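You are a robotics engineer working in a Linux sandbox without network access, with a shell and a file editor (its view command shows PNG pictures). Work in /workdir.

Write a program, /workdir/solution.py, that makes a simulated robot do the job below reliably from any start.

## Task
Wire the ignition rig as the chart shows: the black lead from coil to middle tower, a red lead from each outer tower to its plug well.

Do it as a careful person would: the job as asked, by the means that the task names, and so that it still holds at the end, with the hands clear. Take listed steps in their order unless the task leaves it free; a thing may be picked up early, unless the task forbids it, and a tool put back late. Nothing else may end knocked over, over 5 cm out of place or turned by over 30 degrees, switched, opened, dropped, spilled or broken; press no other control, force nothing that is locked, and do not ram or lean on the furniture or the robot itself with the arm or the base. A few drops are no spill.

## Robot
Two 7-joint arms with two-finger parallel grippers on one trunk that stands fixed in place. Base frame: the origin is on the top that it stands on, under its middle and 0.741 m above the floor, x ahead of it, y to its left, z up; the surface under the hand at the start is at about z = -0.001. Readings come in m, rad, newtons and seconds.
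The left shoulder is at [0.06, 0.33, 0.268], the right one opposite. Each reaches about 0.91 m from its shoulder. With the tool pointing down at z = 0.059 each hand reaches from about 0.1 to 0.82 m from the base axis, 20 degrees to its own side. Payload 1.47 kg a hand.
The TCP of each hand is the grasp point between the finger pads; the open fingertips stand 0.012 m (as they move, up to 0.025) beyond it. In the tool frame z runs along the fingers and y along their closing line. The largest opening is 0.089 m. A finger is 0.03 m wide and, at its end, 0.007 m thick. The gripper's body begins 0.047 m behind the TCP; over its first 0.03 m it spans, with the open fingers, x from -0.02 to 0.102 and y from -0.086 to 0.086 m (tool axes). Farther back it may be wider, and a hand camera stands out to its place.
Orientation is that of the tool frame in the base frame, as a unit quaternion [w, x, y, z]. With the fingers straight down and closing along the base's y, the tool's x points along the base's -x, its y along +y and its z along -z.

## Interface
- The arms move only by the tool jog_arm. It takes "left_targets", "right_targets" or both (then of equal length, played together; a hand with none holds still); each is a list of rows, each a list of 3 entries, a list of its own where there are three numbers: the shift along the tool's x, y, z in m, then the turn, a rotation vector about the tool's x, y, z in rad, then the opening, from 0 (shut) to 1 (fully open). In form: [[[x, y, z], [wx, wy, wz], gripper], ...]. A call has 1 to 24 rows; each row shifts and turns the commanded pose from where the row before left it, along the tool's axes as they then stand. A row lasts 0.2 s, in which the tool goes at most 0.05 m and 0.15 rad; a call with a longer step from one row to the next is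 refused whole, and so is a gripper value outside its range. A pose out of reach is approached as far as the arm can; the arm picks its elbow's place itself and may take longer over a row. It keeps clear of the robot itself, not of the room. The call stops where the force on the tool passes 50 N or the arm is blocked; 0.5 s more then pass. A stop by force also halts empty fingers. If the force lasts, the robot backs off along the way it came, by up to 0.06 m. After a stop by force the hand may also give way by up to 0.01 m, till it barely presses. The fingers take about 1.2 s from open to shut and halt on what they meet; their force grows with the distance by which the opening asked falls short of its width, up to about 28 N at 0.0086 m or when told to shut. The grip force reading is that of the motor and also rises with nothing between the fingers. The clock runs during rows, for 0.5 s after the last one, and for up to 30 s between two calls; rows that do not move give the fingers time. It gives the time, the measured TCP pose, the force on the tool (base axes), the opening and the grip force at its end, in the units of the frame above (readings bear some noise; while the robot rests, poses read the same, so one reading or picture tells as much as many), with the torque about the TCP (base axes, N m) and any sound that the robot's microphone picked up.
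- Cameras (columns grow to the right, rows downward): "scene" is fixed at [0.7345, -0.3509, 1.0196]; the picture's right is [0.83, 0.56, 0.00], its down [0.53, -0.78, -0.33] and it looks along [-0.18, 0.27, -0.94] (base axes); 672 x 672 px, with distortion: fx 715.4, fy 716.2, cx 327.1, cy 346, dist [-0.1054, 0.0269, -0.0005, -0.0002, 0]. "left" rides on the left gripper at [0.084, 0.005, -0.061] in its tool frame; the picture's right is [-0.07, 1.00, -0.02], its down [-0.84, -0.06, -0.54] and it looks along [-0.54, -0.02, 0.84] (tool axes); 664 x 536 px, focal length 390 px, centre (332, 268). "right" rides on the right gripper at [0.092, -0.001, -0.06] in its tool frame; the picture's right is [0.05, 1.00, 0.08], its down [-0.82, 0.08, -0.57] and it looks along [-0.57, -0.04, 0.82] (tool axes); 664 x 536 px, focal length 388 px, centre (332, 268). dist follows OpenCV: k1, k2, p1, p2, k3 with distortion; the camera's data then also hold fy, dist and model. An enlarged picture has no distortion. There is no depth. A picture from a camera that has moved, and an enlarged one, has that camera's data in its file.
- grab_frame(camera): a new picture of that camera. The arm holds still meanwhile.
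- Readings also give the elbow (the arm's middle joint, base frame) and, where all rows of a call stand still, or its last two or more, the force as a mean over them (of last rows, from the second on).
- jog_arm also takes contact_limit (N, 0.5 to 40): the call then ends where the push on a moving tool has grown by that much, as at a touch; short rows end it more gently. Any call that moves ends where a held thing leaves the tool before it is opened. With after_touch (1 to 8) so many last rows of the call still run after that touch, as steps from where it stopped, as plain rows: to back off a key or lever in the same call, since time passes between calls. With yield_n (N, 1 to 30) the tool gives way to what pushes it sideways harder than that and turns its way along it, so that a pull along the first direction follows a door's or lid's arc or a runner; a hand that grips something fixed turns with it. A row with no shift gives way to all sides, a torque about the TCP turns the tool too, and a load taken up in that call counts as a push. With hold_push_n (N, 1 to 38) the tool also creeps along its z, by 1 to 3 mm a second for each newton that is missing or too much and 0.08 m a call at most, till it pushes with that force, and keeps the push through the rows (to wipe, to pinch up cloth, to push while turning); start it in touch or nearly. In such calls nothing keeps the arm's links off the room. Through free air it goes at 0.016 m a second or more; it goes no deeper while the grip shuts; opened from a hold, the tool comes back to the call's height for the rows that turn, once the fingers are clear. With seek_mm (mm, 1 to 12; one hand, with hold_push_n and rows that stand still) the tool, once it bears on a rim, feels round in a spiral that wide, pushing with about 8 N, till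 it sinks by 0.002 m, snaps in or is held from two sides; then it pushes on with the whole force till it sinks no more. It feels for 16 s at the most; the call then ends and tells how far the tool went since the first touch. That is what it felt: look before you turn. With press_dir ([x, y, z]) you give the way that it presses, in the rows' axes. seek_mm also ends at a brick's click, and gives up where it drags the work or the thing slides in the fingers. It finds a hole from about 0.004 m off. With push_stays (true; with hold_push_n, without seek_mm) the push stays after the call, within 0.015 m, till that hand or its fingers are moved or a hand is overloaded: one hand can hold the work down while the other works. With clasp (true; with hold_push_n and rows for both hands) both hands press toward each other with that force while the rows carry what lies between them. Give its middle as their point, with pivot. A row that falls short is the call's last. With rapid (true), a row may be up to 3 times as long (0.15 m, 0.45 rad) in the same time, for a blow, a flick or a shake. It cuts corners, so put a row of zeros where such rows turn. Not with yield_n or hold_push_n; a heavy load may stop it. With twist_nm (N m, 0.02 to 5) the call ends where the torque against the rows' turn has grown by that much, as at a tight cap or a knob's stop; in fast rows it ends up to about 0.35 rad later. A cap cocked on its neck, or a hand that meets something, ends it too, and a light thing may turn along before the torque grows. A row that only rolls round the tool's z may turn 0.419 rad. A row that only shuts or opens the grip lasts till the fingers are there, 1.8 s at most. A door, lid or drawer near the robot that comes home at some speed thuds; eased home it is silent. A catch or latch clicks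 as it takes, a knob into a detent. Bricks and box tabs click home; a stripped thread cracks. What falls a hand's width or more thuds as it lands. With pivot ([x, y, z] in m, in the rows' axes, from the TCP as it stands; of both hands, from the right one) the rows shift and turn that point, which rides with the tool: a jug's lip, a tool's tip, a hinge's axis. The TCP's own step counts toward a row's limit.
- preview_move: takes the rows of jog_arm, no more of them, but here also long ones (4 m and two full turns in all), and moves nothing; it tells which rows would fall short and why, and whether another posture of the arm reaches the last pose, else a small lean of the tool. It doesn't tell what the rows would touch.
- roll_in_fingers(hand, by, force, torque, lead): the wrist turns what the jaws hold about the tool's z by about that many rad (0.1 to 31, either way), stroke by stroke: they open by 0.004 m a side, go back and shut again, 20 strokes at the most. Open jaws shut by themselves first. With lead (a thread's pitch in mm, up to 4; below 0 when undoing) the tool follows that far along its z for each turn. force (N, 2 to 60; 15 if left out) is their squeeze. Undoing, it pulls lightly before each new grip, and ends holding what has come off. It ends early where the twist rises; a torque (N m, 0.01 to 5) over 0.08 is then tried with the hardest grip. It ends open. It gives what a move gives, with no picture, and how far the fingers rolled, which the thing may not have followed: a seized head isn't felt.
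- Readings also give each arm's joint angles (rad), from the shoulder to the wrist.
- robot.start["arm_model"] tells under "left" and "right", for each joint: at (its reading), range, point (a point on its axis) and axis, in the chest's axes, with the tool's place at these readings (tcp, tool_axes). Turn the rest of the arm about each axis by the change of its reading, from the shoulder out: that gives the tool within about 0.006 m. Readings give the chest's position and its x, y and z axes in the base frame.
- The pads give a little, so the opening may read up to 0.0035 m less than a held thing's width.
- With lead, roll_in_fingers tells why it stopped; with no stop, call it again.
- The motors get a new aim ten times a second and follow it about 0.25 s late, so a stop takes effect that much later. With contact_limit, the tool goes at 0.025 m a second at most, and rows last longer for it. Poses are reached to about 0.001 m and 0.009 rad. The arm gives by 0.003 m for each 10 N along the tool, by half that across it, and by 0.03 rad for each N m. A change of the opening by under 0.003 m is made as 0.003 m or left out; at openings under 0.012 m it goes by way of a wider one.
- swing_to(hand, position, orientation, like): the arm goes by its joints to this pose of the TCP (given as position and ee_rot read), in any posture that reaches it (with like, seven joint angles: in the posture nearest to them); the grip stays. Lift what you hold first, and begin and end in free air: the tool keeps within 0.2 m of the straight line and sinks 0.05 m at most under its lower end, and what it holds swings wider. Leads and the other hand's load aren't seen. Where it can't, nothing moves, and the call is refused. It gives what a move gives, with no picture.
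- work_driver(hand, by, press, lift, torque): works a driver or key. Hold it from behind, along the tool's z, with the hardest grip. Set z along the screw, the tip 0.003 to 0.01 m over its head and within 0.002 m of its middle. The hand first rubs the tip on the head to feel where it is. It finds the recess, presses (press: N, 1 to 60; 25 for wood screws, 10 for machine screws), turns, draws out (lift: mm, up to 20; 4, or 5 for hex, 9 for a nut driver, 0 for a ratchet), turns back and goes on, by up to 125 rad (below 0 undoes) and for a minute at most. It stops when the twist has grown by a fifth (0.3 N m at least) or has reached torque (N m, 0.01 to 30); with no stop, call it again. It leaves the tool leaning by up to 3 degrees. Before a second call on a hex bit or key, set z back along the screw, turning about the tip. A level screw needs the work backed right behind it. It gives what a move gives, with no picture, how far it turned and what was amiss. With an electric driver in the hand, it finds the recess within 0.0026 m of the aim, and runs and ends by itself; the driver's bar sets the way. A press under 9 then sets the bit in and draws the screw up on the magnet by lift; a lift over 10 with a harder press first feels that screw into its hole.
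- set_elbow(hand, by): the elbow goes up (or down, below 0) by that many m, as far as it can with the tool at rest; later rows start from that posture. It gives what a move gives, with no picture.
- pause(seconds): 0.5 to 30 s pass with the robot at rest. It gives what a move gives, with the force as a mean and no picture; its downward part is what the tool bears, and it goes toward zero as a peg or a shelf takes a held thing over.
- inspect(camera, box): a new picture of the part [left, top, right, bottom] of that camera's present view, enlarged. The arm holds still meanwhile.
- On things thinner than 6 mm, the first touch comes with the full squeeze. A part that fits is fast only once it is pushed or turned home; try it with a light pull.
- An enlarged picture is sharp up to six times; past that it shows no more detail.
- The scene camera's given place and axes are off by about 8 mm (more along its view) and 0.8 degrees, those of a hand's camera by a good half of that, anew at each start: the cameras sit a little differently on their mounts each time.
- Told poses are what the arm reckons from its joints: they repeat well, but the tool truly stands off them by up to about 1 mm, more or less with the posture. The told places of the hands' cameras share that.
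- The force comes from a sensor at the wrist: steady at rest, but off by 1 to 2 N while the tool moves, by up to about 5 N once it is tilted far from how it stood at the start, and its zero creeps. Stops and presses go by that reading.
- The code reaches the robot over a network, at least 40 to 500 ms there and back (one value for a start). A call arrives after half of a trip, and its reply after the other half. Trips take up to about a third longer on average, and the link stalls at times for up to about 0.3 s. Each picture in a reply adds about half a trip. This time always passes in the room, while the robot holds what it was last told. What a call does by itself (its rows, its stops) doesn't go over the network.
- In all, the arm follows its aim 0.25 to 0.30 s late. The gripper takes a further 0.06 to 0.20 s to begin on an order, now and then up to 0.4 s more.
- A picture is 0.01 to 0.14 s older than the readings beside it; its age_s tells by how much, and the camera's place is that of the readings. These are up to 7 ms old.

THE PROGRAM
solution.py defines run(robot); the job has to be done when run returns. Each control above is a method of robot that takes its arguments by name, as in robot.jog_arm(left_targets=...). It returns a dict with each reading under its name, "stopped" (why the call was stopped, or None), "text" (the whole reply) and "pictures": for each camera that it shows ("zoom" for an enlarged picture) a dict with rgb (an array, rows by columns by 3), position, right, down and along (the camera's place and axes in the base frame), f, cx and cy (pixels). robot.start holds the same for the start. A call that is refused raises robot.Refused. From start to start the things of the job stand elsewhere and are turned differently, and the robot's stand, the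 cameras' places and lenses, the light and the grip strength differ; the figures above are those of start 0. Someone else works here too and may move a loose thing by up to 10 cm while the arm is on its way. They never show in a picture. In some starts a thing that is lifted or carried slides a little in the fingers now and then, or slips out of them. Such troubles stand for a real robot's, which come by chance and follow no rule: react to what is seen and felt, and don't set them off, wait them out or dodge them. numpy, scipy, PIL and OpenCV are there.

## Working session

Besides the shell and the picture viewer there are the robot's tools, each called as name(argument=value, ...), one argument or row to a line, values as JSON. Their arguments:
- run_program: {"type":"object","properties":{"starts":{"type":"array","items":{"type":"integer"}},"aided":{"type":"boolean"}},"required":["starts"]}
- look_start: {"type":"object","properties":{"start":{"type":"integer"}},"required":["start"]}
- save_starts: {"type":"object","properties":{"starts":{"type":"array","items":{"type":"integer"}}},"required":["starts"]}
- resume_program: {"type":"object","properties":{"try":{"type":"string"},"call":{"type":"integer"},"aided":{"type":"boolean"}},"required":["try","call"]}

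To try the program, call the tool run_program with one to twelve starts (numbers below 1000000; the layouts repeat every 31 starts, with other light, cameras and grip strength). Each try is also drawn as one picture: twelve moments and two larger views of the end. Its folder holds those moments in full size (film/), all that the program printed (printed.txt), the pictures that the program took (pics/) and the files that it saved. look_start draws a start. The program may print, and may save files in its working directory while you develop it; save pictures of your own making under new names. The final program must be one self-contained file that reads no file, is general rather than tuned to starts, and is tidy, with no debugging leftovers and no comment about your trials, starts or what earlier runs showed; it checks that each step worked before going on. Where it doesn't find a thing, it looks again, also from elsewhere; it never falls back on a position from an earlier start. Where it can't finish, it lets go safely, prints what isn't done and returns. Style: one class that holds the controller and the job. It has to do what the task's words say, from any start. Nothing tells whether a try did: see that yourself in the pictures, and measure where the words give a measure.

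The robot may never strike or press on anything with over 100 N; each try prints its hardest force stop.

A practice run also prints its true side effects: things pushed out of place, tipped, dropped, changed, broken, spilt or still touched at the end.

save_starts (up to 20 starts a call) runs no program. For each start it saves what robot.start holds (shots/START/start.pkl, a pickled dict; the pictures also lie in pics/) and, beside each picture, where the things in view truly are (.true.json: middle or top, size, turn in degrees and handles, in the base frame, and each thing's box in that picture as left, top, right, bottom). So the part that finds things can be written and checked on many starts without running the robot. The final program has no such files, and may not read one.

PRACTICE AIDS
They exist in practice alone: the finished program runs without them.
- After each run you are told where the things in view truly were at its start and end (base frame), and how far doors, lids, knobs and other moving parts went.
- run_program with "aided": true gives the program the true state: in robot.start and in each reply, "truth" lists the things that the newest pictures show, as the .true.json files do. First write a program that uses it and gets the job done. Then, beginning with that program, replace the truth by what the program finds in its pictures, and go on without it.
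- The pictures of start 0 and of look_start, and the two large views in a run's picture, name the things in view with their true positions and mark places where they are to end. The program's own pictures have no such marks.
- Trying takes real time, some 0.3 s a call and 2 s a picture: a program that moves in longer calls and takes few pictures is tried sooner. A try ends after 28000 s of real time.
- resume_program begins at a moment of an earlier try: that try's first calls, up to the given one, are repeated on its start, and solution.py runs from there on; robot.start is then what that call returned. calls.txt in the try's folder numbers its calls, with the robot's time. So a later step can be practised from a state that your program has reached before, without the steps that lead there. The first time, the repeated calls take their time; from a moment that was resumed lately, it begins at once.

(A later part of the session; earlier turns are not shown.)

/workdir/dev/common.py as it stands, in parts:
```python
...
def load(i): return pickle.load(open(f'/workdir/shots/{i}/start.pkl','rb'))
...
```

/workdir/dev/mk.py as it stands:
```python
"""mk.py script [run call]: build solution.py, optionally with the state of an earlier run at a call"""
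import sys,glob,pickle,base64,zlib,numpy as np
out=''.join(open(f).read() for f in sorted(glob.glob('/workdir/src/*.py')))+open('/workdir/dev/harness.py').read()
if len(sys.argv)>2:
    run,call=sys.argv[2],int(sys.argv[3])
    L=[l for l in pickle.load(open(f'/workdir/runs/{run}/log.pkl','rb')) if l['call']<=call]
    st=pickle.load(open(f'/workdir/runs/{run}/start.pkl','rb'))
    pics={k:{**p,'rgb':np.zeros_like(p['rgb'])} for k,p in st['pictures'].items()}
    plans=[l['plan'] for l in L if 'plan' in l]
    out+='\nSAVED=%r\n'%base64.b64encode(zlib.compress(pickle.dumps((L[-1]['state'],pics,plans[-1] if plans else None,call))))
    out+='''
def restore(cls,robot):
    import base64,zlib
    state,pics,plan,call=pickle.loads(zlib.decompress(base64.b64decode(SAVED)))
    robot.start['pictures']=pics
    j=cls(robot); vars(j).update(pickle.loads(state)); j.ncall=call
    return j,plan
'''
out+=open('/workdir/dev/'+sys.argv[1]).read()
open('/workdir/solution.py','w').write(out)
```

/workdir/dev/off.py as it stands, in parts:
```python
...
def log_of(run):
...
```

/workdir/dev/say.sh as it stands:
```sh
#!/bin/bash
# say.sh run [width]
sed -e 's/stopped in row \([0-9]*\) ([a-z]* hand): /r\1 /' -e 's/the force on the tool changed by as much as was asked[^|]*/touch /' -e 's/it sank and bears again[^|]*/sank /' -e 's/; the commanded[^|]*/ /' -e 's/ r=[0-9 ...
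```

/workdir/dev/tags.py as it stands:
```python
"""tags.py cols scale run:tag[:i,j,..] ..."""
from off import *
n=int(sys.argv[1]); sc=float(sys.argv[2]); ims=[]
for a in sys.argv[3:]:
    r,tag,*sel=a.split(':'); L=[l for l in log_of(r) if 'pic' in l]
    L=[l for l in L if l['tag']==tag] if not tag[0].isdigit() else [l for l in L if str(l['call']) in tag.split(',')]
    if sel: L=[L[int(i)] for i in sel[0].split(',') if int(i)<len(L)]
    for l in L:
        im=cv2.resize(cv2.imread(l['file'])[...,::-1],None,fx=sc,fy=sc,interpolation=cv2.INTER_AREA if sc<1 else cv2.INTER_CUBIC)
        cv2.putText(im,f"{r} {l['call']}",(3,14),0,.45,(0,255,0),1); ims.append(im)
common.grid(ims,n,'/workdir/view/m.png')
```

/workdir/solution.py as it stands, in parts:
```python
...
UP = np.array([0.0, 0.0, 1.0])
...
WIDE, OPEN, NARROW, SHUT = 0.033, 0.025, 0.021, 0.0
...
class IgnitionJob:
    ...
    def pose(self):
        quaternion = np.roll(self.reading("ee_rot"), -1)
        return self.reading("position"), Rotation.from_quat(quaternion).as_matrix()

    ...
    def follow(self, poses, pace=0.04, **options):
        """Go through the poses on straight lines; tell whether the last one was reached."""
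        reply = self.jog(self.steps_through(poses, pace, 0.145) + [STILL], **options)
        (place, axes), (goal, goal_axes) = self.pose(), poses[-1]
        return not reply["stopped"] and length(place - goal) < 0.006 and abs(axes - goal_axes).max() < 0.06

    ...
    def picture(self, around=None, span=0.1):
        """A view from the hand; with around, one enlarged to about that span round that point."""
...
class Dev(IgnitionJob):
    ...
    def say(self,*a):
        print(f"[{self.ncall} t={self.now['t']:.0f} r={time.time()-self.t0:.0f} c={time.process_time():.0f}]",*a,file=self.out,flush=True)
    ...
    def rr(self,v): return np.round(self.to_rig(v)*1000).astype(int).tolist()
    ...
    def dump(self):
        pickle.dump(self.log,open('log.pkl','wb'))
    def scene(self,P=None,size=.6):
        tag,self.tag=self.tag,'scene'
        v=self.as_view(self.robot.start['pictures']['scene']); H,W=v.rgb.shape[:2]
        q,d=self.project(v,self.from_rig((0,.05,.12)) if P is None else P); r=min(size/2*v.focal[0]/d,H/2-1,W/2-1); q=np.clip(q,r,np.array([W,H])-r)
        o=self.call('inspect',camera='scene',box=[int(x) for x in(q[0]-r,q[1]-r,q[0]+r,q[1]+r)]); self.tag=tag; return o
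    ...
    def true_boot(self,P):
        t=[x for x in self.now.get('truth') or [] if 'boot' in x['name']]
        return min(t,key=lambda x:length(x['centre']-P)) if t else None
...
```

run_program(
  starts=[5,6,7,8,10,11,13,14,17,19,20,21],
  aided=true,
)

```text
start 5: the program ran to its end; ended at 617 s after 386 calls; force stops 0; side effects: none; picture: runs/016_start5/film.png
truly, at the start (base frame, m): coil lead middle [0.533, -0.246, 0.009]; black lead boot middle [0.373, -0.234, 0.012], turned 88.0 degrees; black lead boot middle [0.692, -0.257, 0.012], turned -97.0 degrees; red plug lead middle [0.45, -0.213, 0.008]; red lead boot middle [0.689, -0.229, 0.012], turned -105.0 degrees; red plug lead middle [0.621, -0.198, 0.008]; red lead boot middle [0.382, -0.181, 0.012], turned -113.0 degrees; red lead boot middle [0.861, -0.214, 0.012], turned 103.0 degrees; red plug lead middle [0.454, -0.159, 0.008]; red lead boot middle [0.693, -0.176, 0.012], turned -105.0 degrees; red plug lead middle [0.625, -0.144, 0.008]; red lead boot middle [0.386, -0.127, 0.012], turned -113.0 degrees; red lead boot middle [0.865, -0.161, 0.012], turned 103.0 degrees; ignition rig middle [0.526, -0.341, 0.06], turned -4.0 degrees; ignition board middle [0.531, -0.269, 0.0], turned -4.0 degrees; ignition chart middle [0.558, 0.213, 0.128], turned -4.0 degrees
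truly, at the end (base frame, m): coil lead middle [0.663, -0.348, 0.214]; black lead boot middle [0.721, -0.355, 0.122], turned 170.0 degrees; black lead boot middle [0.611, -0.348, 0.128], turned -112.0 degrees; red plug lead middle [0.558, -0.302, 0.202]; red lead boot middle [0.588, -0.322, 0.118], turned -43.0 degrees; red lead boot middle [0.457, -0.336, 0.081], turned 48.0 degrees; red plug lead middle [0.598, -0.342, 0.152]; red lead boot middle [0.516, -0.34, 0.08], turned 9.0 degrees; red lead boot middle [0.637, -0.325, 0.118], turned 65.0 degrees; red plug lead middle [0.514, -0.345, 0.215]; red lead boot middle [0.633, -0.373, 0.118], turned 55.0 degrees; red lead boot middle [0.397, -0.332, 0.08], turned 75.0 degrees; red plug lead middle [0.469, -0.33, 0.21]; red lead boot middle [0.585, -0.37, 0.118], turned -40.0 degrees; red lead boot middle [0.337, -0.328, 0.081], turned 132.0 degrees; ignition rig middle [0.526, -0.341, 0.06], turned -4.0 degrees
Wired: coil to middle, D to 2, A to 1, B to 3, C to 4

start 6: the program ran to its end; ended at 735 s after 464 calls; force stops 0; side effects: none; picture: runs/016_start6/film.png
truly, at the start (base frame, m): coil lead middle [0.516, 0.134, 0.01]; black lead boot middle [0.676, 0.122, 0.014], turned -92.0 degrees; black lead boot middle [0.356, 0.145, 0.014], turned 82.0 degrees; red plug lead middle [0.599, 0.101, 0.01]; red lead boot middle [0.838, 0.084, 0.014], turned 81.0 degrees; red lead boot middle [0.359, 0.118, 0.014], turned 77.0 degrees; red plug lead middle [0.427, 0.086, 0.01]; red lead boot middle [0.667, 0.069, 0.014], turned 63.0 degrees; red lead boot middle [0.188, 0.103, 0.014], turned -78.0 degrees; red plug lead middle [0.595, 0.047, 0.01]; red lead boot middle [0.834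, 0.03, 0.014], turned 81.0 degrees; red lead boot middle [0.356, 0.064, 0.014], turned 77.0 degrees; red plug lead middle [0.424, 0.032, 0.01]; red lead boot middle [0.663, 0.015, 0.014], turned 62.0 degrees; red lead boot middle [0.184, 0.049, 0.014], turned -78.0 degrees; ignition rig middle [0.523, 0.229, 0.061], turned 176.0 degrees
truly, at the end (base frame, m): coil lead middle [0.389, 0.236, 0.215]; black lead boot middle [0.439, 0.236, 0.13], turned -67.0 degrees; black lead boot middle [0.328, 0.243, 0.125], turned 136.0 degrees; red plug lead middle [0.49, 0.221, 0.228]; red lead boot middle [0.533, 0.229, 0.081], turned 123.0 degrees; red lead boot middle [0.413, 0.213, 0.119], turned -134.0 degrees; red plug lead middle [0.582, 0.257, 0.203]; red lead boot middle [0.464, 0.258, 0.119], turned 119.0 degrees; red lead boot middle [0.712, 0.216, 0.081], turned 65.0 degrees; red plug lead middle [0.552, 0.249, 0.214]; red lead boot middle [0.417, 0.262, 0.121], turned -98.0 degrees; red lead boot middle [0.653, 0.22, 0.081], turned -162.0 degrees; red plug lead middle [0.535, 0.224, 0.228]; red lead boot middle [0.593, 0.224, 0.082], turned 106.0 degrees; red lead boot middle [0.46, 0.21, 0.119], turned -135.0 degrees; ignition chart middle [0.556, -0.332, 0.13], turned 176.0 degrees
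Wired: coil to middle, D to 2, A to 1, B to 3, C to 4

start 7: the program ran to its end; ended at 992 s after 630 calls; force stops 0; side effects: none; picture: runs/016_start7/film.png
truly, at the start (base frame, m): coil lead middle [0.542, -0.195, 0.004]; black lead boot middle [0.382, -0.189, 0.008], turned 90.0 degrees; black lead boot middle [0.702, -0.201, 0.008], turned -96.0 degrees; red plug lead middle [0.459, -0.165, 0.004]; red lead boot middle [0.219, -0.155, 0.008], turned -99.0 degrees; red lead boot middle [0.698, -0.174, 0.008], turned -104.0 degrees; red plug lead middle [0.629, -0.144, 0.004]; red lead boot middle [0.39, -0.135, 0.008], turned -112.0 degrees; red lead boot middle [0.869, -0.154, 0.008], turned 105.0 degrees; red plug lead middle [0.461, -0.111, 0.004]; red lead boot middle [0.221, -0.101, 0.008], turned -99.0 degrees; red lead boot middle [0.7, -0.12, 0.008], turned -104.0 degrees; red plug lead middle [0.631, -0.09, 0.004]; red lead boot middle [0.392, -0.081, 0.008], turned -112.0 degrees; red lead boot middle [0.871, -0.1, 0.008], turned 105.0 degrees; ignition chart middle [0.558, 0.269, 0.124], turned -4.0 degrees
truly, at the end (base frame, m): coil lead middle [0.67, -0.324, 0.196]; black lead boot middle [0.734, -0.3, 0.118], turned -174.0 degrees; black lead boot middle [0.624, -0.295, 0.124], turned -111.0 degrees; red plug lead middle [0.483, -0.293, 0.209]; red lead boot middle [0.599, -0.318, 0.114], turned -21.0 degrees; red lead boot middle [0.35, -0.284, 0.076], turned 118.0 degrees; red plug lead middle [0.547, -0.297, 0.209]; red lead boot middle [0.529, -0.291, 0.076], turned -91.0 degrees; red lead boot middle [0.649, -0.272, 0.115], turned 78.0 degrees; red plug lead middle [0.524, -0.298, 0.213]; red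 lead boot middle [0.409, -0.286, 0.076], turned -9.0 degrees; red lead boot middle [0.647, -0.321, 0.115], turned -82.0 degrees; red plug lead middle [0.557, -0.253, 0.207]; red lead boot middle [0.601, -0.271, 0.114], turned -22.0 degrees; red lead boot middle [0.47, -0.288, 0.076], turned 86.0 degrees; ignition chart middle [0.558, 0.269, 0.124], turned -4.0 degrees
Wired: coil to middle, D to 2, A to 1, B to 3, C to 4

start 8: the program ran to its end; ended at 694 s after 423 calls; force stops 0; side effects: none; picture: runs/016_start8/film.png
truly, at the start (base frame, m): coil lead middle [0.504, -0.116, 0.007]; black lead boot middle [0.345, -0.133, 0.011], turned 98.0 degrees; black lead boot middle [0.663, -0.099, 0.011], turned -88.0 degrees; red plug lead middle [0.417, -0.098, 0.007]; red lead boot middle [0.178, -0.123, 0.011], turned -89.0 degrees; red lead boot middle [0.655, -0.073, 0.011], turned -93.0 degrees; red plug lead middle [0.583, -0.053, 0.007]; red lead boot middle [0.344, -0.078, 0.011], turned -107.0 degrees; red lead boot middle [0.822, -0.028, 0.011], turned 112.0 degrees; red plug lead middle [0.411, -0.044, 0.007]; red lead boot middle [0.172, -0.069, 0.011], turned -89.0 degrees; red lead boot middle [0.65, -0.019, 0.011], turned -93.0 degrees; red plug lead middle [0.577, 0.0, 0.007]; red lead boot middle [0.339, -0.025, 0.011], turned -107.0 degrees; red lead boot middle [0.816, 0.025, 0.011], turned 112.0 degrees; ignition rig middle [0.514, -0.211, 0.059], turned 6.0 degrees
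truly, at the end (base frame, m): coil lead middle [0.651, -0.195, 0.213]; black lead boot middle [0.708, -0.19, 0.121], turned -164.0 degrees; black lead boot middle [0.599, -0.203, 0.127], turned -101.0 degrees; red plug lead middle [0.457, -0.217, 0.211]; red lead boot middle [0.577, -0.229, 0.117], turned -27.0 degrees; red lead boot middle [0.326, -0.231, 0.079], turned 137.0 degrees; red plug lead middle [0.514, -0.163, 0.206]; red lead boot middle [0.572, -0.181, 0.117], turned -27.0 degrees; red lead boot middle [0.445, -0.218, 0.08], turned 64.0 degrees; red plug lead middle [0.499, -0.219, 0.215]; red lead boot middle [0.625, -0.224, 0.117], turned 81.0 degrees; red lead boot middle [0.385, -0.224, 0.079], turned 74.0 degrees; red plug lead middle [0.553, -0.175, 0.218]; red lead boot middle [0.62, -0.176, 0.117], turned -67.0 degrees; red lead boot middle [0.505, -0.212, 0.08], turned 87.0 degrees; ignition chart middle [0.494, 0.346, 0.127], turned 7.0 degrees
Wired: coil to middle, D to 2, A to 1, B to 3, C to 4

start 10: the program ran to its end; ended at 661 s after 414 calls; force stops 0; side effects: none; picture: runs/016_start10/film.png
truly, at the start (base frame, m): coil lead middle [0.546, 0.187, 0.007]; black lead boot middle [0.706, 0.185, 0.011], turned -88.0 degrees; black lead boot middle [0.386, 0.188, 0.011], turned 86.0 degrees; red plug lead middle [0.631, 0.159, 0.007]; red lead boot middle [0.871, 0.157, 0.011], turned 83.0 degrees; red lead boot middle [0.391, 0.161, 0.011], turned 78.0 degrees; red plug lead middle [0.461, 0.133, 0.007]; red lead boot middle [0.701, 0.131, 0.011], turned 70.0 degrees; red lead boot middle [0.221, 0.135, 0.011], turned -73.0 degrees; red plug lead middle [0.63, 0.105, 0.007]; red lead boot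 middle [0.871, 0.103, 0.011], turned 83.0 degrees; red lead boot middle [0.391, 0.107, 0.011], turned 78.0 degrees; red plug lead middle [0.46, 0.079, 0.007]; red lead boot middle [0.7, 0.077, 0.011], turned 70.0 degrees; red lead boot middle [0.22, 0.081, 0.011], turned -73.0 degrees; ignition chart middle [0.537, -0.28, 0.127], turned -180.0 degrees
truly, at the end (base frame, m): coil lead middle [0.412, 0.281, 0.211]; black lead boot middle [0.462, 0.283, 0.126], turned -75.0 degrees; black lead boot middle [0.352, 0.284, 0.12], turned 160.0 degrees; red plug lead middle [0.514, 0.272, 0.225]; red lead boot middle [0.557, 0.282, 0.079], turned 122.0 degrees; red lead boot middle [0.438, 0.259, 0.117], turned -112.0 degrees; red plug lead middle [0.598, 0.319, 0.187]; red lead boot middle [0.486, 0.307, 0.116], turned 126.0 degrees; red lead boot middle [0.736, 0.281, 0.078], turned 71.0 degrees; red plug lead middle [0.568, 0.282, 0.224]; red lead boot middle [0.618, 0.282, 0.079], turned 125.0 degrees; red lead boot middle [0.486, 0.259, 0.116], turned -120.0 degrees; red plug lead middle [0.571, 0.307, 0.213]; red lead boot middle [0.439, 0.307, 0.117], turned -71.0 degrees; red lead boot middle [0.677, 0.282, 0.078], turned 10.0 degrees; ignition chart middle [0.537, -0.28, 0.127], turned -180.0 degrees
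Wired: coil to middle, D to 2, A to 1, B to 3, C to 4

start 11: the program ran to its end; ended at 1367 s after 642 calls; force stops 0; side effects: ig red2 lead a on the floor; ig red2 lead b on the floor; picture: runs/016_start11/film.png
truly, at the start (base frame, m): coil lead middle [0.527, -0.117, 0.006]; black lead boot middle [0.368, -0.135, 0.009], turned 99.0 degrees; black lead boot middle [0.686, -0.099, 0.009], turned -87.0 degrees; red plug lead middle [0.44, -0.1, 0.005]; red lead boot middle [0.201, -0.126, 0.009], turned -90.0 degrees; red lead boot middle [0.678, -0.073, 0.009], turned -95.0 degrees; red plug lead middle [0.606, -0.054, 0.005]; red lead boot middle [0.367, -0.08, 0.009], turned -103.0 degrees; red lead boot middle [0.844, -0.027, 0.009], turned 113.0 degrees; red plug lead middle [0.434, -0.046, 0.005]; red lead boot middle [0.195, -0.073, 0.009], turned -90.0 degrees; red lead boot middle [0.672, -0.019, 0.009], turned -95.0 degrees; red plug lead middle [0.599, 0.0, 0.005]; red lead boot middle [0.361, -0.027, 0.009], turned -103.0 degrees; red lead boot middle [0.838, 0.027, 0.009], turned 113.0 degrees; ignition rig middle [0.538, -0.212, 0.057], turned 6.0 degrees
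truly, at the end (base frame, m): coil lead middle [0.677, -0.195, 0.211]; black lead boot middle [0.732, -0.19, 0.119], turned -144.0 degrees; black lead boot middle [0.623, -0.203, 0.125], turned -111.0 degrees; red plug lead middle [0.505, -0.224, 0.153]; red lead boot middle [0.602, -0.229, 0.115], turned -33.0 degrees; red lead boot middle [0.35, -0.233, 0.077], turned 23.0 degrees; red plug lead middle [0.255, -0.541, -0.741]; red lead boot middle [0.246, -0.301, -0.739], turned -173.0 degrees; red lead boot middle [0.274, -0.78, -0.738], turned -5.0 degrees; red plug lead middle [0.529, -0.219, 0.213]; red lead boot middle [0.409, -0.226, 0.077], turned 23.0 degrees; red lead boot middle [0.649, -0.224, 0.115], turned -94.0 degrees; red plug lead middle [0.627, -0.165, 0.131]; red lead boot middle [0.596, -0.181, 0.115], turned -28.0 degrees; red lead boot middle [0.703, -0.024, 0.012], turned -95.0 degrees; ignition chart middle [0.483, 0.34, 0.125], turned 6.0 degrees
Not done: the red lead from B to 3, the red lead from C to 4 (too many attempts failed).

start 13: the program ran to its end; ended at 902 s after 476 calls; force stops 0; side effects: none; picture: runs/016_start13/film.png
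truly, at the start (base frame, m): coil lead middle [0.558, -0.218, 0.005]; black lead boot middle [0.398, -0.215, 0.009], turned 92.0 degrees; black lead boot middle [0.718, -0.219, 0.009], turned -94.0 degrees; red plug lead middle [0.474, -0.189, 0.005]; red lead boot middle [0.233, -0.186, 0.009], turned -97.0 degrees; red lead boot middle [0.713, -0.192, 0.009], turned -102.0 degrees; red plug lead middle [0.644, -0.164, 0.005]; red lead boot middle [0.404, -0.161, 0.009], turned -110.0 degrees; red lead boot middle [0.884, -0.167, 0.009], turned 106.0 degrees; red plug lead middle [0.474, -0.135, 0.005]; red lead boot middle [0.234, -0.132, 0.009], turned -97.0 degrees; red lead boot middle [0.714, -0.138, 0.009], turned -102.0 degrees; red plug lead middle [0.644, -0.11, 0.005]; red lead boot middle [0.404, -0.107, 0.009], turned -110.0 degrees; red lead boot middle [0.884, -0.113, 0.009], turned 106.0 degrees; ignition rig middle [0.557, -0.313, 0.056], turned -1.0 degrees
truly, at the end (base frame, m): coil lead middle [0.696, -0.306, 0.208]; black lead boot middle [0.753, -0.315, 0.118], turned -146.0 degrees; black lead boot middle [0.642, -0.315, 0.124], turned -109.0 degrees; red plug lead middle [0.695, -0.215, 0.144]; red lead boot middle [0.618, -0.338, 0.114], turned -45.0 degrees; red lead boot middle [0.846, -0.113, 0.017], turned 156.0 degrees; red plug lead middle [0.644, -0.163, 0.005]; red lead boot middle [0.404, -0.153, 0.009], turned 92.0 degrees; red lead boot middle [0.884, -0.167, 0.009], turned 129.0 degrees; red plug lead middle [0.553, -0.311, 0.206]; red lead boot middle [0.427, -0.312, 0.078], turned 12.0 degrees; red lead boot middle [0.666, -0.339, 0.114], turned -98.0 degrees; red plug lead middle [0.645, -0.104, 0.008]; red lead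 boot middle [0.404, -0.096, 0.009], turned -89.0 degrees; red lead boot middle [0.885, -0.098, 0.009], turned 93.0 degrees; ignition chart middle [0.554, 0.244, 0.125], turned 0.0 degrees
Not done: the red lead from A to 1, the red lead from B to 3, the red lead from C to 4 (too many attempts failed).

start 14: the program ran to its end; ended at 1780 s after 758 calls; force stops 0; side effects: none; picture: runs/016_start14/film.png
truly, at the start (base frame, m): coil lead middle [0.559, -0.178, 0.009]; black lead boot middle [0.399, -0.182, 0.013], turned 94.0 degrees; black lead boot middle [0.719, -0.173, 0.013], turned -92.0 degrees; red plug lead middle [0.473, -0.153, 0.009]; red lead boot middle [0.233, -0.16, 0.013], turned -95.0 degrees; red lead boot middle [0.713, -0.146, 0.013], turned -100.0 degrees; red plug lead middle [0.642, -0.121, 0.009]; red lead boot middle [0.402, -0.128, 0.013], turned -108.0 degrees; red lead boot middle [0.882, -0.114, 0.013], turned 109.0 degrees; red plug lead middle [0.471, -0.099, 0.009]; red lead boot middle [0.231, -0.106, 0.013], turned -95.0 degrees; red lead boot middle [0.711, -0.092, 0.013], turned -100.0 degrees; red plug lead middle [0.64, -0.067, 0.009]; red lead boot middle [0.401, -0.074, 0.013], turned -108.0 degrees; red lead boot middle [0.88, -0.06, 0.013], turned 109.0 degrees; ignition rig middle [0.561, -0.273, 0.06], turned 2.0 degrees
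truly, at the end (base frame, m): coil lead middle [0.7, -0.266, 0.214]; black lead boot middle [0.757, -0.267, 0.123], turned -142.0 degrees; black lead boot middle [0.646, -0.271, 0.129], turned -92.0 degrees; red plug lead middle [0.556, -0.266, 0.21]; red lead boot middle [0.671, -0.294, 0.119], turned 60.0 degrees; red lead boot middle [0.432, -0.277, 0.08], turned -2.0 degrees; red plug lead middle [0.642, -0.12, 0.009]; red lead boot middle [0.402, -0.117, 0.013], turned 99.0 degrees; red lead boot middle [0.882, -0.114, 0.013], turned -171.0 degrees; red plug lead middle [0.706, -0.189, 0.179]; red lead boot middle [0.623, -0.295, 0.119], turned -37.0 degrees; red lead boot middle [0.805, -0.075, 0.03], turned 138.0 degrees; red plug lead middle [0.64, -0.067, 0.009]; red lead boot middle [0.4, -0.074, 0.013], turned -99.0 degrees; red lead boot middle [0.88, -0.06, 0.013], turned 96.0 degrees; ignition chart middle [0.539, 0.286, 0.129], turned 2.0 degrees
Not done: the red lead from A to 1, the red lead from B to 3, the red lead from C to 4 (too many attempts failed).

start 17: the program ran to its end; ended at 633 s after 407 calls; force stops 0; side effects: none; picture: runs/016_start17/film.png
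truly, at the start (base frame, m): coil lead middle [0.518, 0.149, 0.005]; black lead boot middle [0.678, 0.14, 0.009], turned -91.0 degrees; black lead boot middle [0.358, 0.157, 0.009], turned 84.0 degrees; red plug lead middle [0.601, 0.117, 0.005]; red lead boot middle [0.841, 0.105, 0.009], turned 81.0 degrees; red lead boot middle [0.362, 0.13, 0.009], turned 76.0 degrees; red plug lead middle [0.43, 0.099, 0.005]; red lead boot middle [0.67, 0.087, 0.009], turned 68.0 degrees; red lead boot middle [0.191, 0.112, 0.009], turned -76.0 degrees; red plug lead middle [0.599, 0.064, 0.005]; red lead boot middle [0.838, 0.051, 0.009], turned 81.0 degrees; red lead boot middle [0.359, 0.076, 0.009], turned 76.0 degrees; red plug lead middle [0.428, 0.045, 0.005]; red lead boot middle [0.667, 0.033, 0.009], turned 68.0 degrees; red lead boot middle [0.188, 0.058, 0.009], turned -76.0 degrees; ignition chart middle [0.515, -0.315, 0.125], turned 176.0 degrees
truly, at the end (base frame, m): coil lead middle [0.388, 0.249, 0.21]; black lead boot middle [0.439, 0.249, 0.125], turned -106.0 degrees; black lead boot middle [0.328, 0.255, 0.12], turned 141.0 degrees; red plug lead middle [0.555, 0.242, 0.22]; red lead boot middle [0.594, 0.241, 0.077], turned 141.0 degrees; red lead boot middle [0.461, 0.224, 0.116], turned -126.0 degrees; red plug lead middle [0.481, 0.228, 0.224]; red lead boot middle [0.534, 0.244, 0.077], turned 85.0 degrees; red lead boot middle [0.413, 0.226, 0.115], turned -130.0 degrees; red plug lead middle [0.547, 0.256, 0.212]; red lead boot middle [0.416, 0.275, 0.116], turned -87.0 degrees; red lead boot middle [0.653, 0.238, 0.077], turned -179.0 degrees; red plug lead middle [0.581, 0.237, 0.207]; red lead boot middle [0.464, 0.271, 0.115], turned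 140.0 degrees; red lead boot middle [0.713, 0.235, 0.077], turned 73.0 degrees; ignition chart middle [0.515, -0.315, 0.125], turned 176.0 degrees
Wired: coil to middle, D to 2, A to 1, B to 3, C to 4

start 19: the program ran to its end; ended at 721 s after 448 calls; force stops 0; side effects: none; picture: runs/016_start19/film.png
truly, at the start (base frame, m): coil lead middle [0.559, 0.134, 0.009]; black lead boot middle [0.718, 0.118, 0.013], turned -93.0 degrees; black lead boot middle [0.399, 0.149, 0.013], turned 81.0 degrees; red plug lead middle [0.64, 0.099, 0.009]; red lead boot middle [0.879, 0.075, 0.013], turned 78.0 degrees; red lead boot middle [0.402, 0.122, 0.013], turned 73.0 degrees; red plug lead middle [0.469, 0.088, 0.009]; red lead boot middle [0.708, 0.065, 0.013], turned 65.0 degrees; red lead boot middle [0.23, 0.111, 0.013], turned -79.0 degrees; red plug lead middle [0.635, 0.045, 0.009]; red lead boot middle [0.874, 0.022, 0.013], turned 78.0 degrees; red lead boot middle [0.396, 0.068, 0.013], turned 73.0 degrees; red plug lead middle [0.463, 0.034, 0.009]; red lead boot middle [0.702, 0.011, 0.013], turned 65.0 degrees; red lead boot middle [0.224, 0.058, 0.013], turned -79.0 degrees; ignition chart middle [0.505, -0.329, 0.129], turned 174.0 degrees
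truly, at the end (base frame, m): coil lead middle [0.433, 0.24, 0.214]; black lead boot middle [0.484, 0.238, 0.129], turned -96.0 degrees; black lead boot middle [0.374, 0.248, 0.123], turned 168.0 degrees; red plug lead middle [0.587, 0.222, 0.227]; red lead boot middle [0.638, 0.222, 0.081], turned 133.0 degrees; red lead boot middle [0.505, 0.211, 0.119], turned -123.0 degrees; red plug lead middle [0.601, 0.241, 0.165]; red lead boot middle [0.51, 0.259, 0.119], turned 134.0 degrees; red lead boot middle [0.756, 0.211, 0.081], turned 134.0 degrees; red plug lead middle [0.535, 0.218, 0.226]; red lead boot middle [0.578, 0.228, 0.081], turned 109.0 degrees; red lead boot middle [0.457, 0.216, 0.119], turned -111.0 degrees; red plug lead middle [0.582, 0.239, 0.215]; red lead boot middle [0.462, 0.264, 0.119], turned -112.0 degrees; red lead boot middle [0.698, 0.217, 0.081], turned -157.0 degrees; ignition chart middle [0.505, -0.329, 0.129], turned 174.0 degrees
Wired: coil to middle, D to 2, A to 1, B to 3, C to 4

start 20: the program ran to its end; ended at 807 s after 431 calls; force stops 0; side effects: none; picture: runs/016_start20/film.png
truly, at the start (base frame, m): coil lead middle [0.574, 0.212, 0.011]; black lead boot middle [0.734, 0.213, 0.015], turned -87.0 degrees; black lead boot middle [0.414, 0.21, 0.015], turned 87.0 degrees; red plug lead middle [0.659, 0.185, 0.011]; red lead boot middle [0.9, 0.187, 0.015], turned 84.0 degrees; red lead boot middle [0.42, 0.183, 0.015], turned 79.0 degrees; red plug lead middle [0.49, 0.157, 0.011]; red lead boot middle [0.73, 0.159, 0.015], turned 71.0 degrees; red lead boot middle [0.25, 0.155, 0.015], turned -73.0 degrees; red plug lead middle [0.66, 0.131, 0.011]; red lead boot middle [0.9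, 0.133, 0.015], turned 84.0 degrees; red lead boot middle [0.42, 0.129, 0.015], turned 79.0 degrees; red plug lead middle [0.49, 0.103, 0.011]; red lead boot middle [0.73, 0.105, 0.015], turned 71.0 degrees; red lead boot middle [0.25, 0.101, 0.015], turned -73.0 degrees; ignition chart middle [0.564, -0.258, 0.131], turned -178.0 degrees
truly, at the end (base frame, m): coil lead middle [0.433, 0.304, 0.216]; black lead boot middle [0.379, 0.305, 0.125], turned 55.0 degrees; black lead boot middle [0.489, 0.307, 0.131], turned 57.0 degrees; red plug lead middle [0.568, 0.304, 0.217]; red lead boot middle [0.584, 0.308, 0.083], turned 133.0 degrees; red lead boot middle [0.465, 0.283, 0.121], turned -121.0 degrees; red plug lead middle [0.625, 0.304, 0.213]; red lead boot middle [0.513, 0.331, 0.121], turned 143.0 degrees; red lead boot middle [0.763, 0.309, 0.084], turned -23.0 degrees; red plug lead middle [0.601, 0.309, 0.226]; red lead boot middle [0.644, 0.308, 0.083], turned 124.0 degrees; red lead boot middle [0.513, 0.283, 0.121], turned -118.0 degrees; red plug lead middle [0.593, 0.326, 0.218]; red lead boot middle [0.465, 0.331, 0.121], turned -110.0 degrees; red lead boot middle [0.704, 0.308, 0.083], turned -97.0 degrees; ignition chart middle [0.564, -0.258, 0.131], turned -178.0 degrees
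Wired: coil to middle, D to 2, A to 1, B to 3, C to 4

start 21: the program ran to its end; ended at 597 s after 374 calls; force stops 0; side effects: none; picture: runs/016_start21/film.png
truly, at the start (base frame, m): coil lead middle [0.529, 0.211, 0.004]; black lead boot middle [0.689, 0.218, 0.008], turned -85.0 degrees; black lead boot middle [0.369, 0.203, 0.008], turned 89.0 degrees; red plug lead middle [0.615, 0.188, 0.004]; red lead boot middle [0.855, 0.199, 0.008], turned 87.0 degrees; red lead boot middle [0.375, 0.177, 0.008], turned 84.0 degrees; red plug lead middle [0.447, 0.153, 0.004]; red lead boot middle [0.686, 0.164, 0.008], turned 69.0 degrees; red lead boot middle [0.207, 0.142, 0.008], turned -71.0 degrees; red plug lead middle [0.617, 0.134, 0.004]; red lead boot middle [0.857, 0.145, 0.008], turned 87.0 degrees; red lead boot middle [0.378, 0.123, 0.008], turned 84.0 degrees; red plug lead middle [0.449, 0.099, 0.004]; red lead boot middle [0.689, 0.11, 0.008], turned 69.0 degrees; red lead boot middle [0.209, 0.088, 0.008], turned -71.0 degrees; ignition rig middle [0.524, 0.307, 0.055], turned -177.0 degrees
truly, at the end (base frame, m): coil lead middle [0.388, 0.299, 0.209]; black lead boot middle [0.44, 0.303, 0.125], turned -91.0 degrees; black lead boot middle [0.33, 0.297, 0.118], turned -166.0 degrees; red plug lead middle [0.513, 0.303, 0.209]; red lead boot middle [0.535, 0.307, 0.075], turned 145.0 degrees; red lead boot middle [0.417, 0.277, 0.114], turned -104.0 degrees; red plug lead middle [0.537, 0.3, 0.223]; red lead boot middle [0.595, 0.31, 0.076], turned 107.0 degrees; red lead boot middle [0.464, 0.28, 0.114], turned -124.0 degrees; red plug lead middle [0.586, 0.316, 0.21]; red lead boot middle [0.463,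 0.328, 0.114], turned 147.0 degrees; red lead boot middle [0.714, 0.315, 0.076], turned 28.0 degrees; red plug lead middle [0.543, 0.327, 0.212]; red lead boot middle [0.415, 0.326, 0.115], turned -92.0 degrees; red lead boot middle [0.654, 0.313, 0.075], turned -104.0 degrees; ignition chart middle [0.55, -0.25, 0.124], turned -177.0 degrees
Wired: coil to middle, D to 2, A to 1, B to 3, C to 4
```

```bash
cd /workdir; dev/say.sh 016_start11 150 | grep -v -e ' gauge' -e 'press True' -e chart -e preview\ True | sed -n '12,75p'
```

```text
[84 t=156] confirm (moved,[0.1,0.1,-0.1],0.75/0.79,t47) (err,[0.3,-0.2,0.3],47)
[99 t=183] PLUGGED coil
[114 t=204] free red None 8 TRUE []
[114 t=204] PLAN D [167,177,8] c5.9 g60/6.2/-5 r0 side-102 [-173,152]
[118 t=221] confirm (moved,[-0.0,-0.4,0.5],0.90/0.75,t90) (err,[0.7,-0.6,0.7],90)
[135 t=253] PLUGGED D
[150 t=275] free red D 1 ([-90,154,27],t14,0.70/0.39) TRUE [(r,[-91,154,28],16)]
[150 t=275] PLAN 2 [-92,157,15] c1.5 g34/14.0/4 r-5 side113 
[154 t=289] confirm (moved,[-0.1,0.0,0.3],0.78/0.69,t15) (err,[0.4,0.4,-0.7],16)
[168 t=314] PLUGGED 2
[183 t=334] free red None 6 TRUE []
[183 t=334] PLAN A [-337,123,8] c7.8 g40/6.0/-6 r-1 side135 [171,128]
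[187 t=351] confirm (moved,[-0.6,-0.2,0.4],0.89/0.84,t90) (err,[0.1,-0.2,0.7],90)
[197 t=372] press False [-0.2,0.5,-19.4] 13.7 -0.3,0.2,14.0:1,-3,5 -0.1,0.1,13.7:1,-2,6 0.0,0.2,12.9:-0,-1,-1
[209 t=389] PLUGGED A
[225 t=413] free red A 1 ([192,141,10],t86,0.65/0.71) TRUE []
[225 t=413] PLAN 1 [204,143,9] c4.2 g28/9.1/4 r0 side113 
[229 t=429] confirm (moved,[0.4,0.0,-1.2],0.75/0.84,t90) (err,[0.8,-0.4,-0.3],87)
[231 t=433] r6 touch  F [0.6 0.5 0.1] at [173,138,36]
[234 t=437] r2 touch  F [-0.3  0.1  0.8] at [173,138,35]
[238 t=450] jog_arm  None | heard thud,thud F [-1.8  0.9  0.3] at [-197,18,121]
[248 t=464] PLUGGED 1
[263 t=486] free red None 2 TRUE []
[263 t=486] PLAN B [-166,207,9] c3.7 g12/6.3/2 r0 side145 [167,197]
[267 t=502] confirm (moved,[-0.6,0.1,-0.0],0.89/0.84,t90) (err,[0.1,0.6,0.7],90)
[282 t=530] PLUGGED B
[298 t=554] free red B 0 TRUE [(r,[185,169,11],73)]
[298 t=554] LOOK ROUND red [-205,-120,50]
[311 t=582] free red B 0 TRUE [(r,[185,169,11],73)]
[311 t=582] LOOK ROUND red [94,-45,130]
[323 t=606] free red B 0 TRUE [(r,[185,169,11],73)]
[335 t=636] free red B 0 TRUE [(r,[185,169,11],73)]
[335 t=636] LOOK ROUND red [-280,-283,55]
[347 t=669] free red B 0 TRUE [(r,[185,169,11],73)]
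[359 t=702] free red B 0 TRUE [(r,[185,169,11],73)]
[359 t=702] LOOK ROUND red [56,-27,175]
[371 t=727] free red B 0 TRUE [(r,[185,169,11],73)]
[371 t=727] LOOK ROUND red [50,-29,172]
[383 t=754] free red B 0 TRUE [(r,[185,169,11],73)]
[395 t=783] free red B 0 TRUE [(r,[185,169,11],73)]
[407 t=813] free red B 0 TRUE [(r,[185,169,11],73)]
[407 t=813] LOOK ROUND red [49,-31,167]
[419 t=839] free red B 0 TRUE [(r,[185,169,11],73)]
[419 t=839] LOOK ROUND red [56,-27,174]
[431 t=867] free red B 0 TRUE [(r,[185,169,11],73)]
[443 t=896] free red B 0 TRUE [(r,[185,169,11],73)]
[455 t=926] free red B 0 TRUE [(r,[185,169,11],73)]
[455 t=926] LOOK ROUND red [57,-27,177]
[467 t=953] free red B 0 TRUE [(r,[185,169,11],73)]
[467 t=953] LOOK ROUND red [50,-30,168]
[480 t=981] free red B 0 TRUE [(r,[185,169,11],73)]
[492 t=1009] free red B 0 TRUE [(r,[185,169,11],73)]
[504 t=1040] free red B 0 TRUE [(r,[185,169,11],73)]
[504 t=1040] LOOK ROUND red [54,-27,176]
[516 t=1065] free red B 0 TRUE [(r,[185,169,11],73)]
[516 t=1065] LOOK ROUND red [49,-31,166]
[528 t=1091] free red B 0 TRUE [(r,[185,169,11],73)]
[540 t=1120] free red B 0 TRUE [(r,[185,169,11],73)]
[552 t=1152] free red B 0 TRUE [(r,[185,169,11],73)]
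[552 t=1152] LOOK ROUND red [72,-7,144]
[564 t=1178] free red B 0 TRUE [(r,[185,169,11],73)]
[564 t=1178] LOOK ROUND red [34,-49,113]
[578 t=1207] free red B 0 TRUE [(r,[185,169,11],73)]
[591 t=1237] free red B 0 TRUE [(r,[185,169,11],73)]
```

```bash
cd /workdir && for s in 13 14; do echo == $s; dev/say.sh 016_start$s 170 | grep -v -e ' gauge' -e 'press True' -e chart -e preview\ True | awk '/PLUGGED 2/{f=1} f' | head -24; done
```

```text
== 13
[179 t=301] PLUGGED 2
[194 t=320] free red None 6 TRUE []
[194 t=320] PLAN A [-337,123,8] c7.9 g37/6.8/-3 r0 side135 [168,125]
[198 t=336] confirm (moved,[0.2,-0.0,0.5],0.89/0.84,t90) (err,[0.1,0.4,0.8],90)
[213 t=361] PLUGGED A
[228 t=378] free red A 0 TRUE [(r,[251,116,27],15)]
[228 t=378] LOOK ROUND red [253,115,16]
[235 t=395] REFUSED swing_to it found no way there; nothing moved
[243 t=414] free red A 0 TRUE [(r,[251,116,27],15)]
[243 t=414] LOOK ROUND red [118,-57,79]
[251 t=436] REFUSED swing_to it found no way there; nothing moved
[261 t=453] free red A 0 TRUE [(r,[250,123,26],22)]
[273 t=480] free red A 0 TRUE [(r,[250,123,26],22)]
[273 t=480] LOOK ROUND red [254,115,16]
[288 t=527] free red A 0 TRUE [(r,[250,123,26],22)]
[301 t=563] free red A 0 TRUE [(r,[250,123,26],22)]
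[301 t=563] LOOK ROUND red [255,120,15]
[315 t=597] free red A 1 ([251,122,26],t21,0.55/0.42) TRUE [(r,[250,123,26],22)]
[315 t=597] PLAN 1 [255,120,15] c7.9 g60/14.0/4 r-50 side75 
[320 t=621] confirm (moved,[-0.1,0.3,1.0],0.59/0.69,t21) (err,[0.3,0.0,1.6],22)
[323 t=626] PICK FAILED 0.0
[339 t=649] free red A 1 ([249,142,21],t45,0.63/0.30) TRUE [(r,[248,142,21],45)]
[339 t=649] PLAN 1 [257,140,12] c4.3 g49/14.0/4 r-38 side110 
[343 t=664] confirm (moved,[-0.2,-0.1,-0.5],0.62/0.72,t45) (err,[0.9,0.5,-0.5],45)
== 14
[172 t=283] PLUGGED 2
[187 t=303] free red None 6 TRUE []
[187 t=303] PLAN A [-336,177,8] c7.4 g39/7.0/-6 r-1 side138 [167,177]
[191 t=318] confirm (moved,[0.7,-0.0,-0.2],0.91/0.84,t90) (err,[0.9,0.3,0.6],90)
[205 t=343] PLUGGED A
[221 t=362] free red A 0 TRUE [(r,[250,190,25],28)]
[221 t=362] LOOK ROUND red [255,194,14]
[235 t=394] free red A 0 TRUE [(r,[250,190,25],28)]
[235 t=394] LOOK ROUND red [43,12,133]
[249 t=420] free red A 0 TRUE [(r,[250,190,25],28)]
[261 t=450] free red A 0 TRUE [(r,[250,190,25],28)]
[261 t=450] LOOK ROUND red [254,194,15]
[275 t=493] free red A 0 TRUE [(r,[250,190,25],28)]
[275 t=493] LOOK ROUND red [417,-127,50]
[287 t=527] free red A 0 TRUE [(r,[250,190,25],28)]
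[299 t=566] free red A 0 TRUE [(r,[250,190,25],28)]
[299 t=566] LOOK ROUND red [255,194,14]
[313 t=601] free red A 0 TRUE [(r,[250,190,25],28)]
[313 t=601] LOOK ROUND red [37,16,135]
[326 t=627] free red A 0 TRUE [(r,[250,190,25],28)]
[338 t=655] free red A 0 TRUE [(r,[250,190,25],28)]
[338 t=655] LOOK ROUND red [254,194,15]
[352 t=696] free red A 0 TRUE [(r,[250,190,25],28)]
[352 t=696] LOOK ROUND red [374,-103,86]
```

```bash
cd /workdir/dev && python tags.py 3 0.8 016_start11:229,239 016_start11:scene:4 016_start13:320 016_start14:224,227; dev=..; cd ..; dev/say.sh 016_start13 170 | tail -22 | grep -v -e gauge -e LOOK; dev/say.sh 016_start14 170 | grep -v -e 'free red A 0' -e LOOK | tail -6
```

```text
[367 t=701] press False [1.5,-1.4,-19.1] 15.4 1.4,-1.3,15.5:-1,-3,12 1.5,-1.2,15.5:0,0,3
[369 t=702] PLUG FAILED 1
[387 t=734] free red A 1 ([246,161,25],t50,0.61/0.57) TRUE [(r,[246,163,16],58)]
[387 t=734] PLAN 1 [255,160,17] c3.9 g50/14.0/4 r-35 side93 
[391 t=749] confirm None (err,[-0.2,-1.5,9.4],58)
[391 t=749] PICK FAILED 0.0251
[407 t=769] free red A 1 ([246,161,25],t51,0.60/0.59) TRUE [(r,[246,163,16],58)]
[407 t=769] PLAN 1 [255,159,17] c4.4 g58/14.0/4 r-18 side99 
[411 t=784] confirm None (err,[-0.5,-1.7,9.2],58)
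[411 t=784] PICK FAILED 0.0251
[426 t=805] free red A 1 ([247,162,17],t57,0.61/0.49) TRUE [(r,[246,163,16],58)]
[426 t=805] PLAN 1 [257,160,11] c3.8 g46/14.0/3 r-28 side80 
[430 t=819] confirm (moved,[-0.4,-0.4,-0.8],0.69/0.68,t58) (err,[0.5,-0.8,0.9],58)
[432 t=824] r7 touch  F [-0.2 -0.5  1.8] at [235,158,38]
[433 t=825] PICK FAILED 0.0
[448 t=844] free red A 0 TRUE [(r,[276,183,17],57)]
[460 t=869] free red A 1 ([276,183,18],t57,0.71/0.67) TRUE [(r,[276,183,17],57)]
[460 t=869] PLAN 1 [286,183,12] c5.0 g53/14.0/3 r-33 side93 
[465 t=887] confirm (moved,[0.3,-0.4,-0.8],0.72/0.72,t56) (err,[0.7,-0.3,0.8],58)
[468 t=893] PICK FAILED 0.0
[187 t=303] free red None 6 TRUE []
[187 t=303] PLAN A [-336,177,8] c7.4 g39/7.0/-6 r-1 side138 [167,177]
[191 t=318] confirm (moved,[0.7,-0.0,-0.2],0.91/0.84,t90) (err,[0.9,0.3,0.6],90)
[197 t=331] gauge ([0.1,-0.2,1.0],1deg 0.89/0.83) (err,[-0.2,0.1,-0.8],tilt,1)
[205 t=343] press True [0.5,0.4,-19.1] -0.4 7 -0.1,0.1,12.1:-0,-2,1 -0.0,-0.1,3.7:1,-3,13
[205 t=343] PLUGGED A
```

View /workdir/view/m.png

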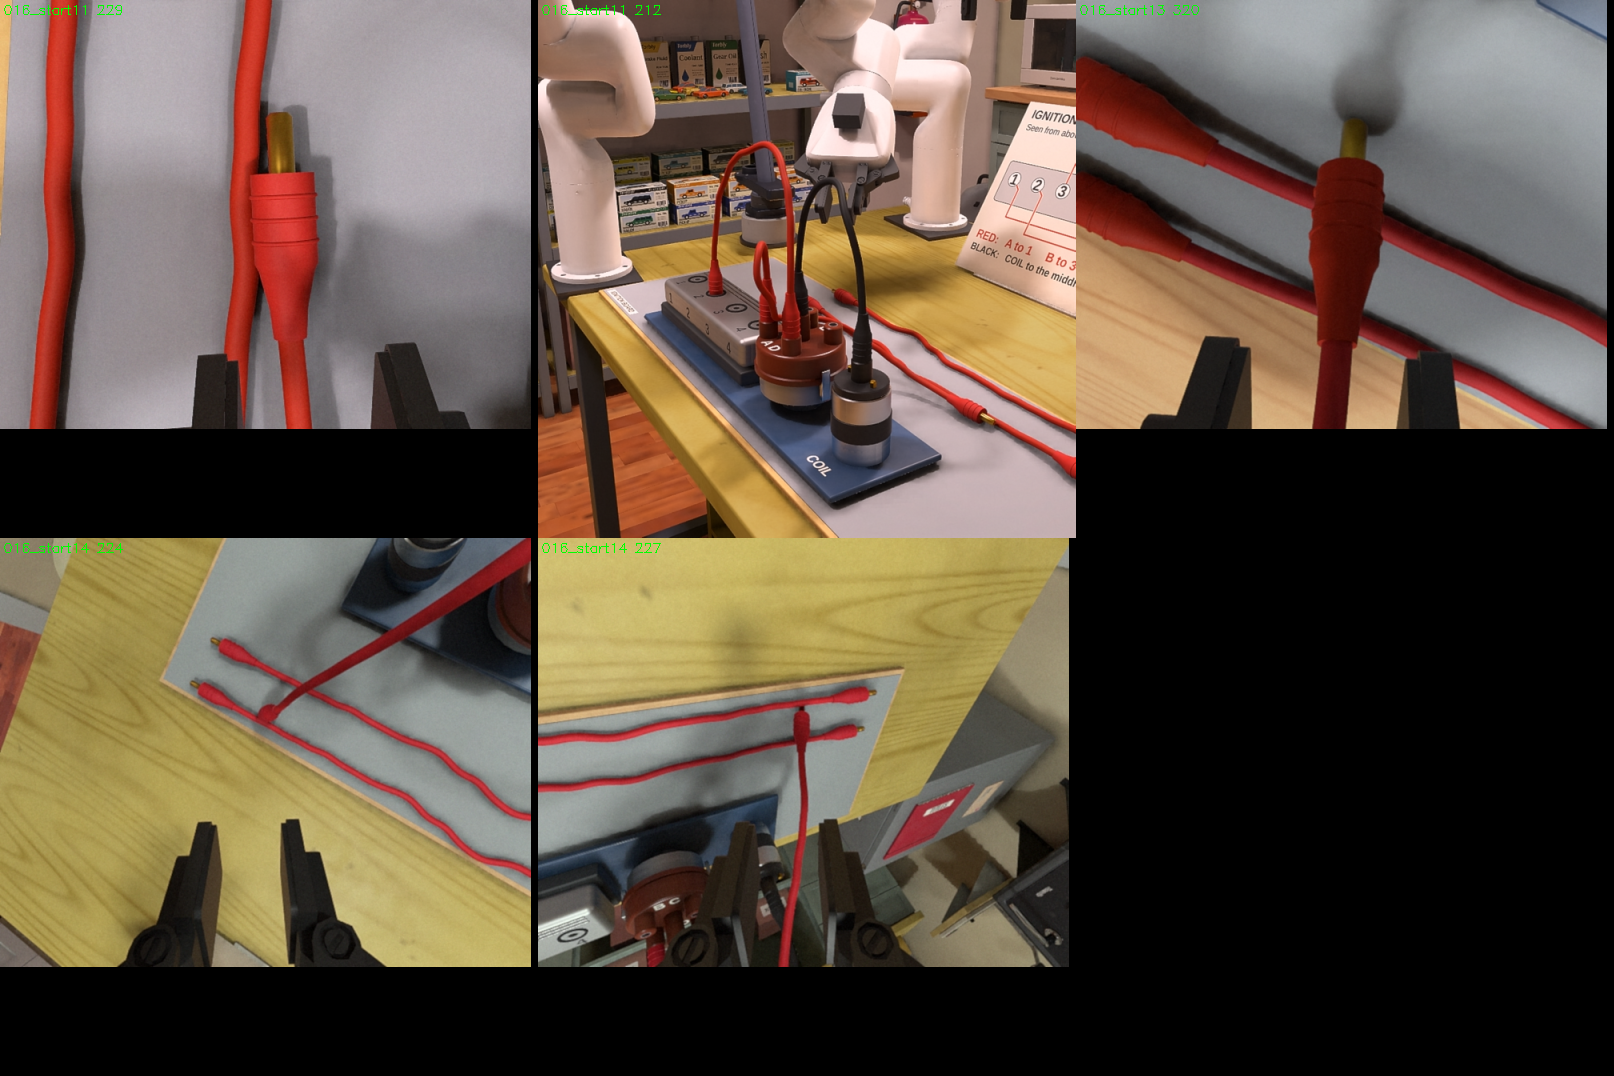

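```bash
cd /workdir && dev/say.sh 016_start13 200 | awk '/^\[343/{f=1} f' | head -9; sed -n '230,238p' runs/016_start11/calls.txt | cut -c1-150; cd dev; python - <<'EOF'
from off import *
W=[]
for p in sorted(glob.glob('/workdir/runs/01[46]_*')):
    r=os.path.basename(p)
    for l in pickle.load(open(p+'/log.pkl','rb')):
        if l.get('kind')=='plug': W.append((round(l['width']*1e3,1),r[-7:],l['call']))
W.sort(); print(len(W),W[:5],W[len(W)//2],W[-8:])
EOF
cat > run_pick.py <<'EOF'
def run(robot):
    j,_=restore(Dev,robot)
    import base64
    plan=pickle.loads(base64.b64decode(PLAN))
    j.tag='x'
    b=plan
    p,R=j.pose(); j.opening[j.hand]=WIDE
    for d in (0,.03,.06):
        j.follow([(p+d*R[:,2],R)],pace=.01); o=j.scene(b.face+.06*UP,.35)
        t=j.true_boot(b.face); j.say(d,j.rr(np.array(t['centre'])),t['tilt'])
    j.picture(); j.dump()
EOF
python - <<'EOF'
from off import *
import base64
l=[l for l in log_of('016_start13') if l.get('kind')=='confirm' and l['call']>460][0]
open('/workdir/dev/run_pick.py','a').write('PLAN=%r\n'%base64.b64encode(pickle.dumps(l['boot'])))
EOF
cd ..; cp solution.py view/solution_016.py; python dev/mk.py run_pick.py 016_start13 465
```

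```text
[343 t=664] confirm (moved,[-0.2,-0.1,-0.5],0.62/0.72,t45) (err,[0.9,0.5,-0.5],45)
[349 t=678] gauge ([1.3,-1.3,-6.5],3deg 0.44/0.54) (err,[8.6,-0.2,-5.2],tilt,36)
[352 t=683] press False [-0.3,0.0,-19.0] 16.0 -0.3,0.5,16.1:-1,-3,9 -0.2,0.8,16.0:-0,-0,0
[354 t=684] gauge ([0.4,-1.2,-5.5],2deg 0.41/0.36) (err,[7.9,-0.1,-4.0],tilt,33)
[357 t=689] press False [2.1,0.6,-20.1] 14.8 1.6,0.7,14.8:-1,-4,12 1.4,1.1,14.7:2,-2,4
[359 t=690] gauge ([0.3,-1.2,-5.2],2deg 0.41/0.42) (err,[8.3,-0.6,-3.5],tilt,34)
[362 t=695] press False [-2.5,0.3,-19.0] 14.4 -2.7,0.7,14.5:-1,-1,7 -3.0,0.3,14.5:-1,-0,1
[364 t=696] gauge ([1.2,-1.4,-6.1],5deg 0.43/0.53) (err,[8.5,-0.6,-4.8],tilt,34)
[367 t=701] press False [1.5,-1.4,-19.1] 15.4 1.4,-1.3,15.5:-1,-3,12 1.5,-1.2,15.5:0,0,3
230 431.3 s jog_arm
231 433.4 s jog_arm
232 434.6 s jog_arm
233 436.1 s jog_arm
234 437.3 s jog_arm
235 440.0 s jog_arm
236 441.7 s jog_arm
237 444.8 s jog_arm
238 450.5 s jog_arm
169 [(15.5, '_start7', 450), (15.5, 'start12', 431), (15.5, 'start13', 348), (15.6, '_start1', 230), (15.6, '_start6', 423)] (16.8, '_start0', 308) [(17.2, '_start5', 290), (17.2, '_start6', 237), (17.2, 'start11', 55), (17.2, 'start12', 344), (17.2, 'start17', 151), (17.3, '_start1', 304), (17.3, '_start1', 395), (17.3, '_start7', 418)]
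```

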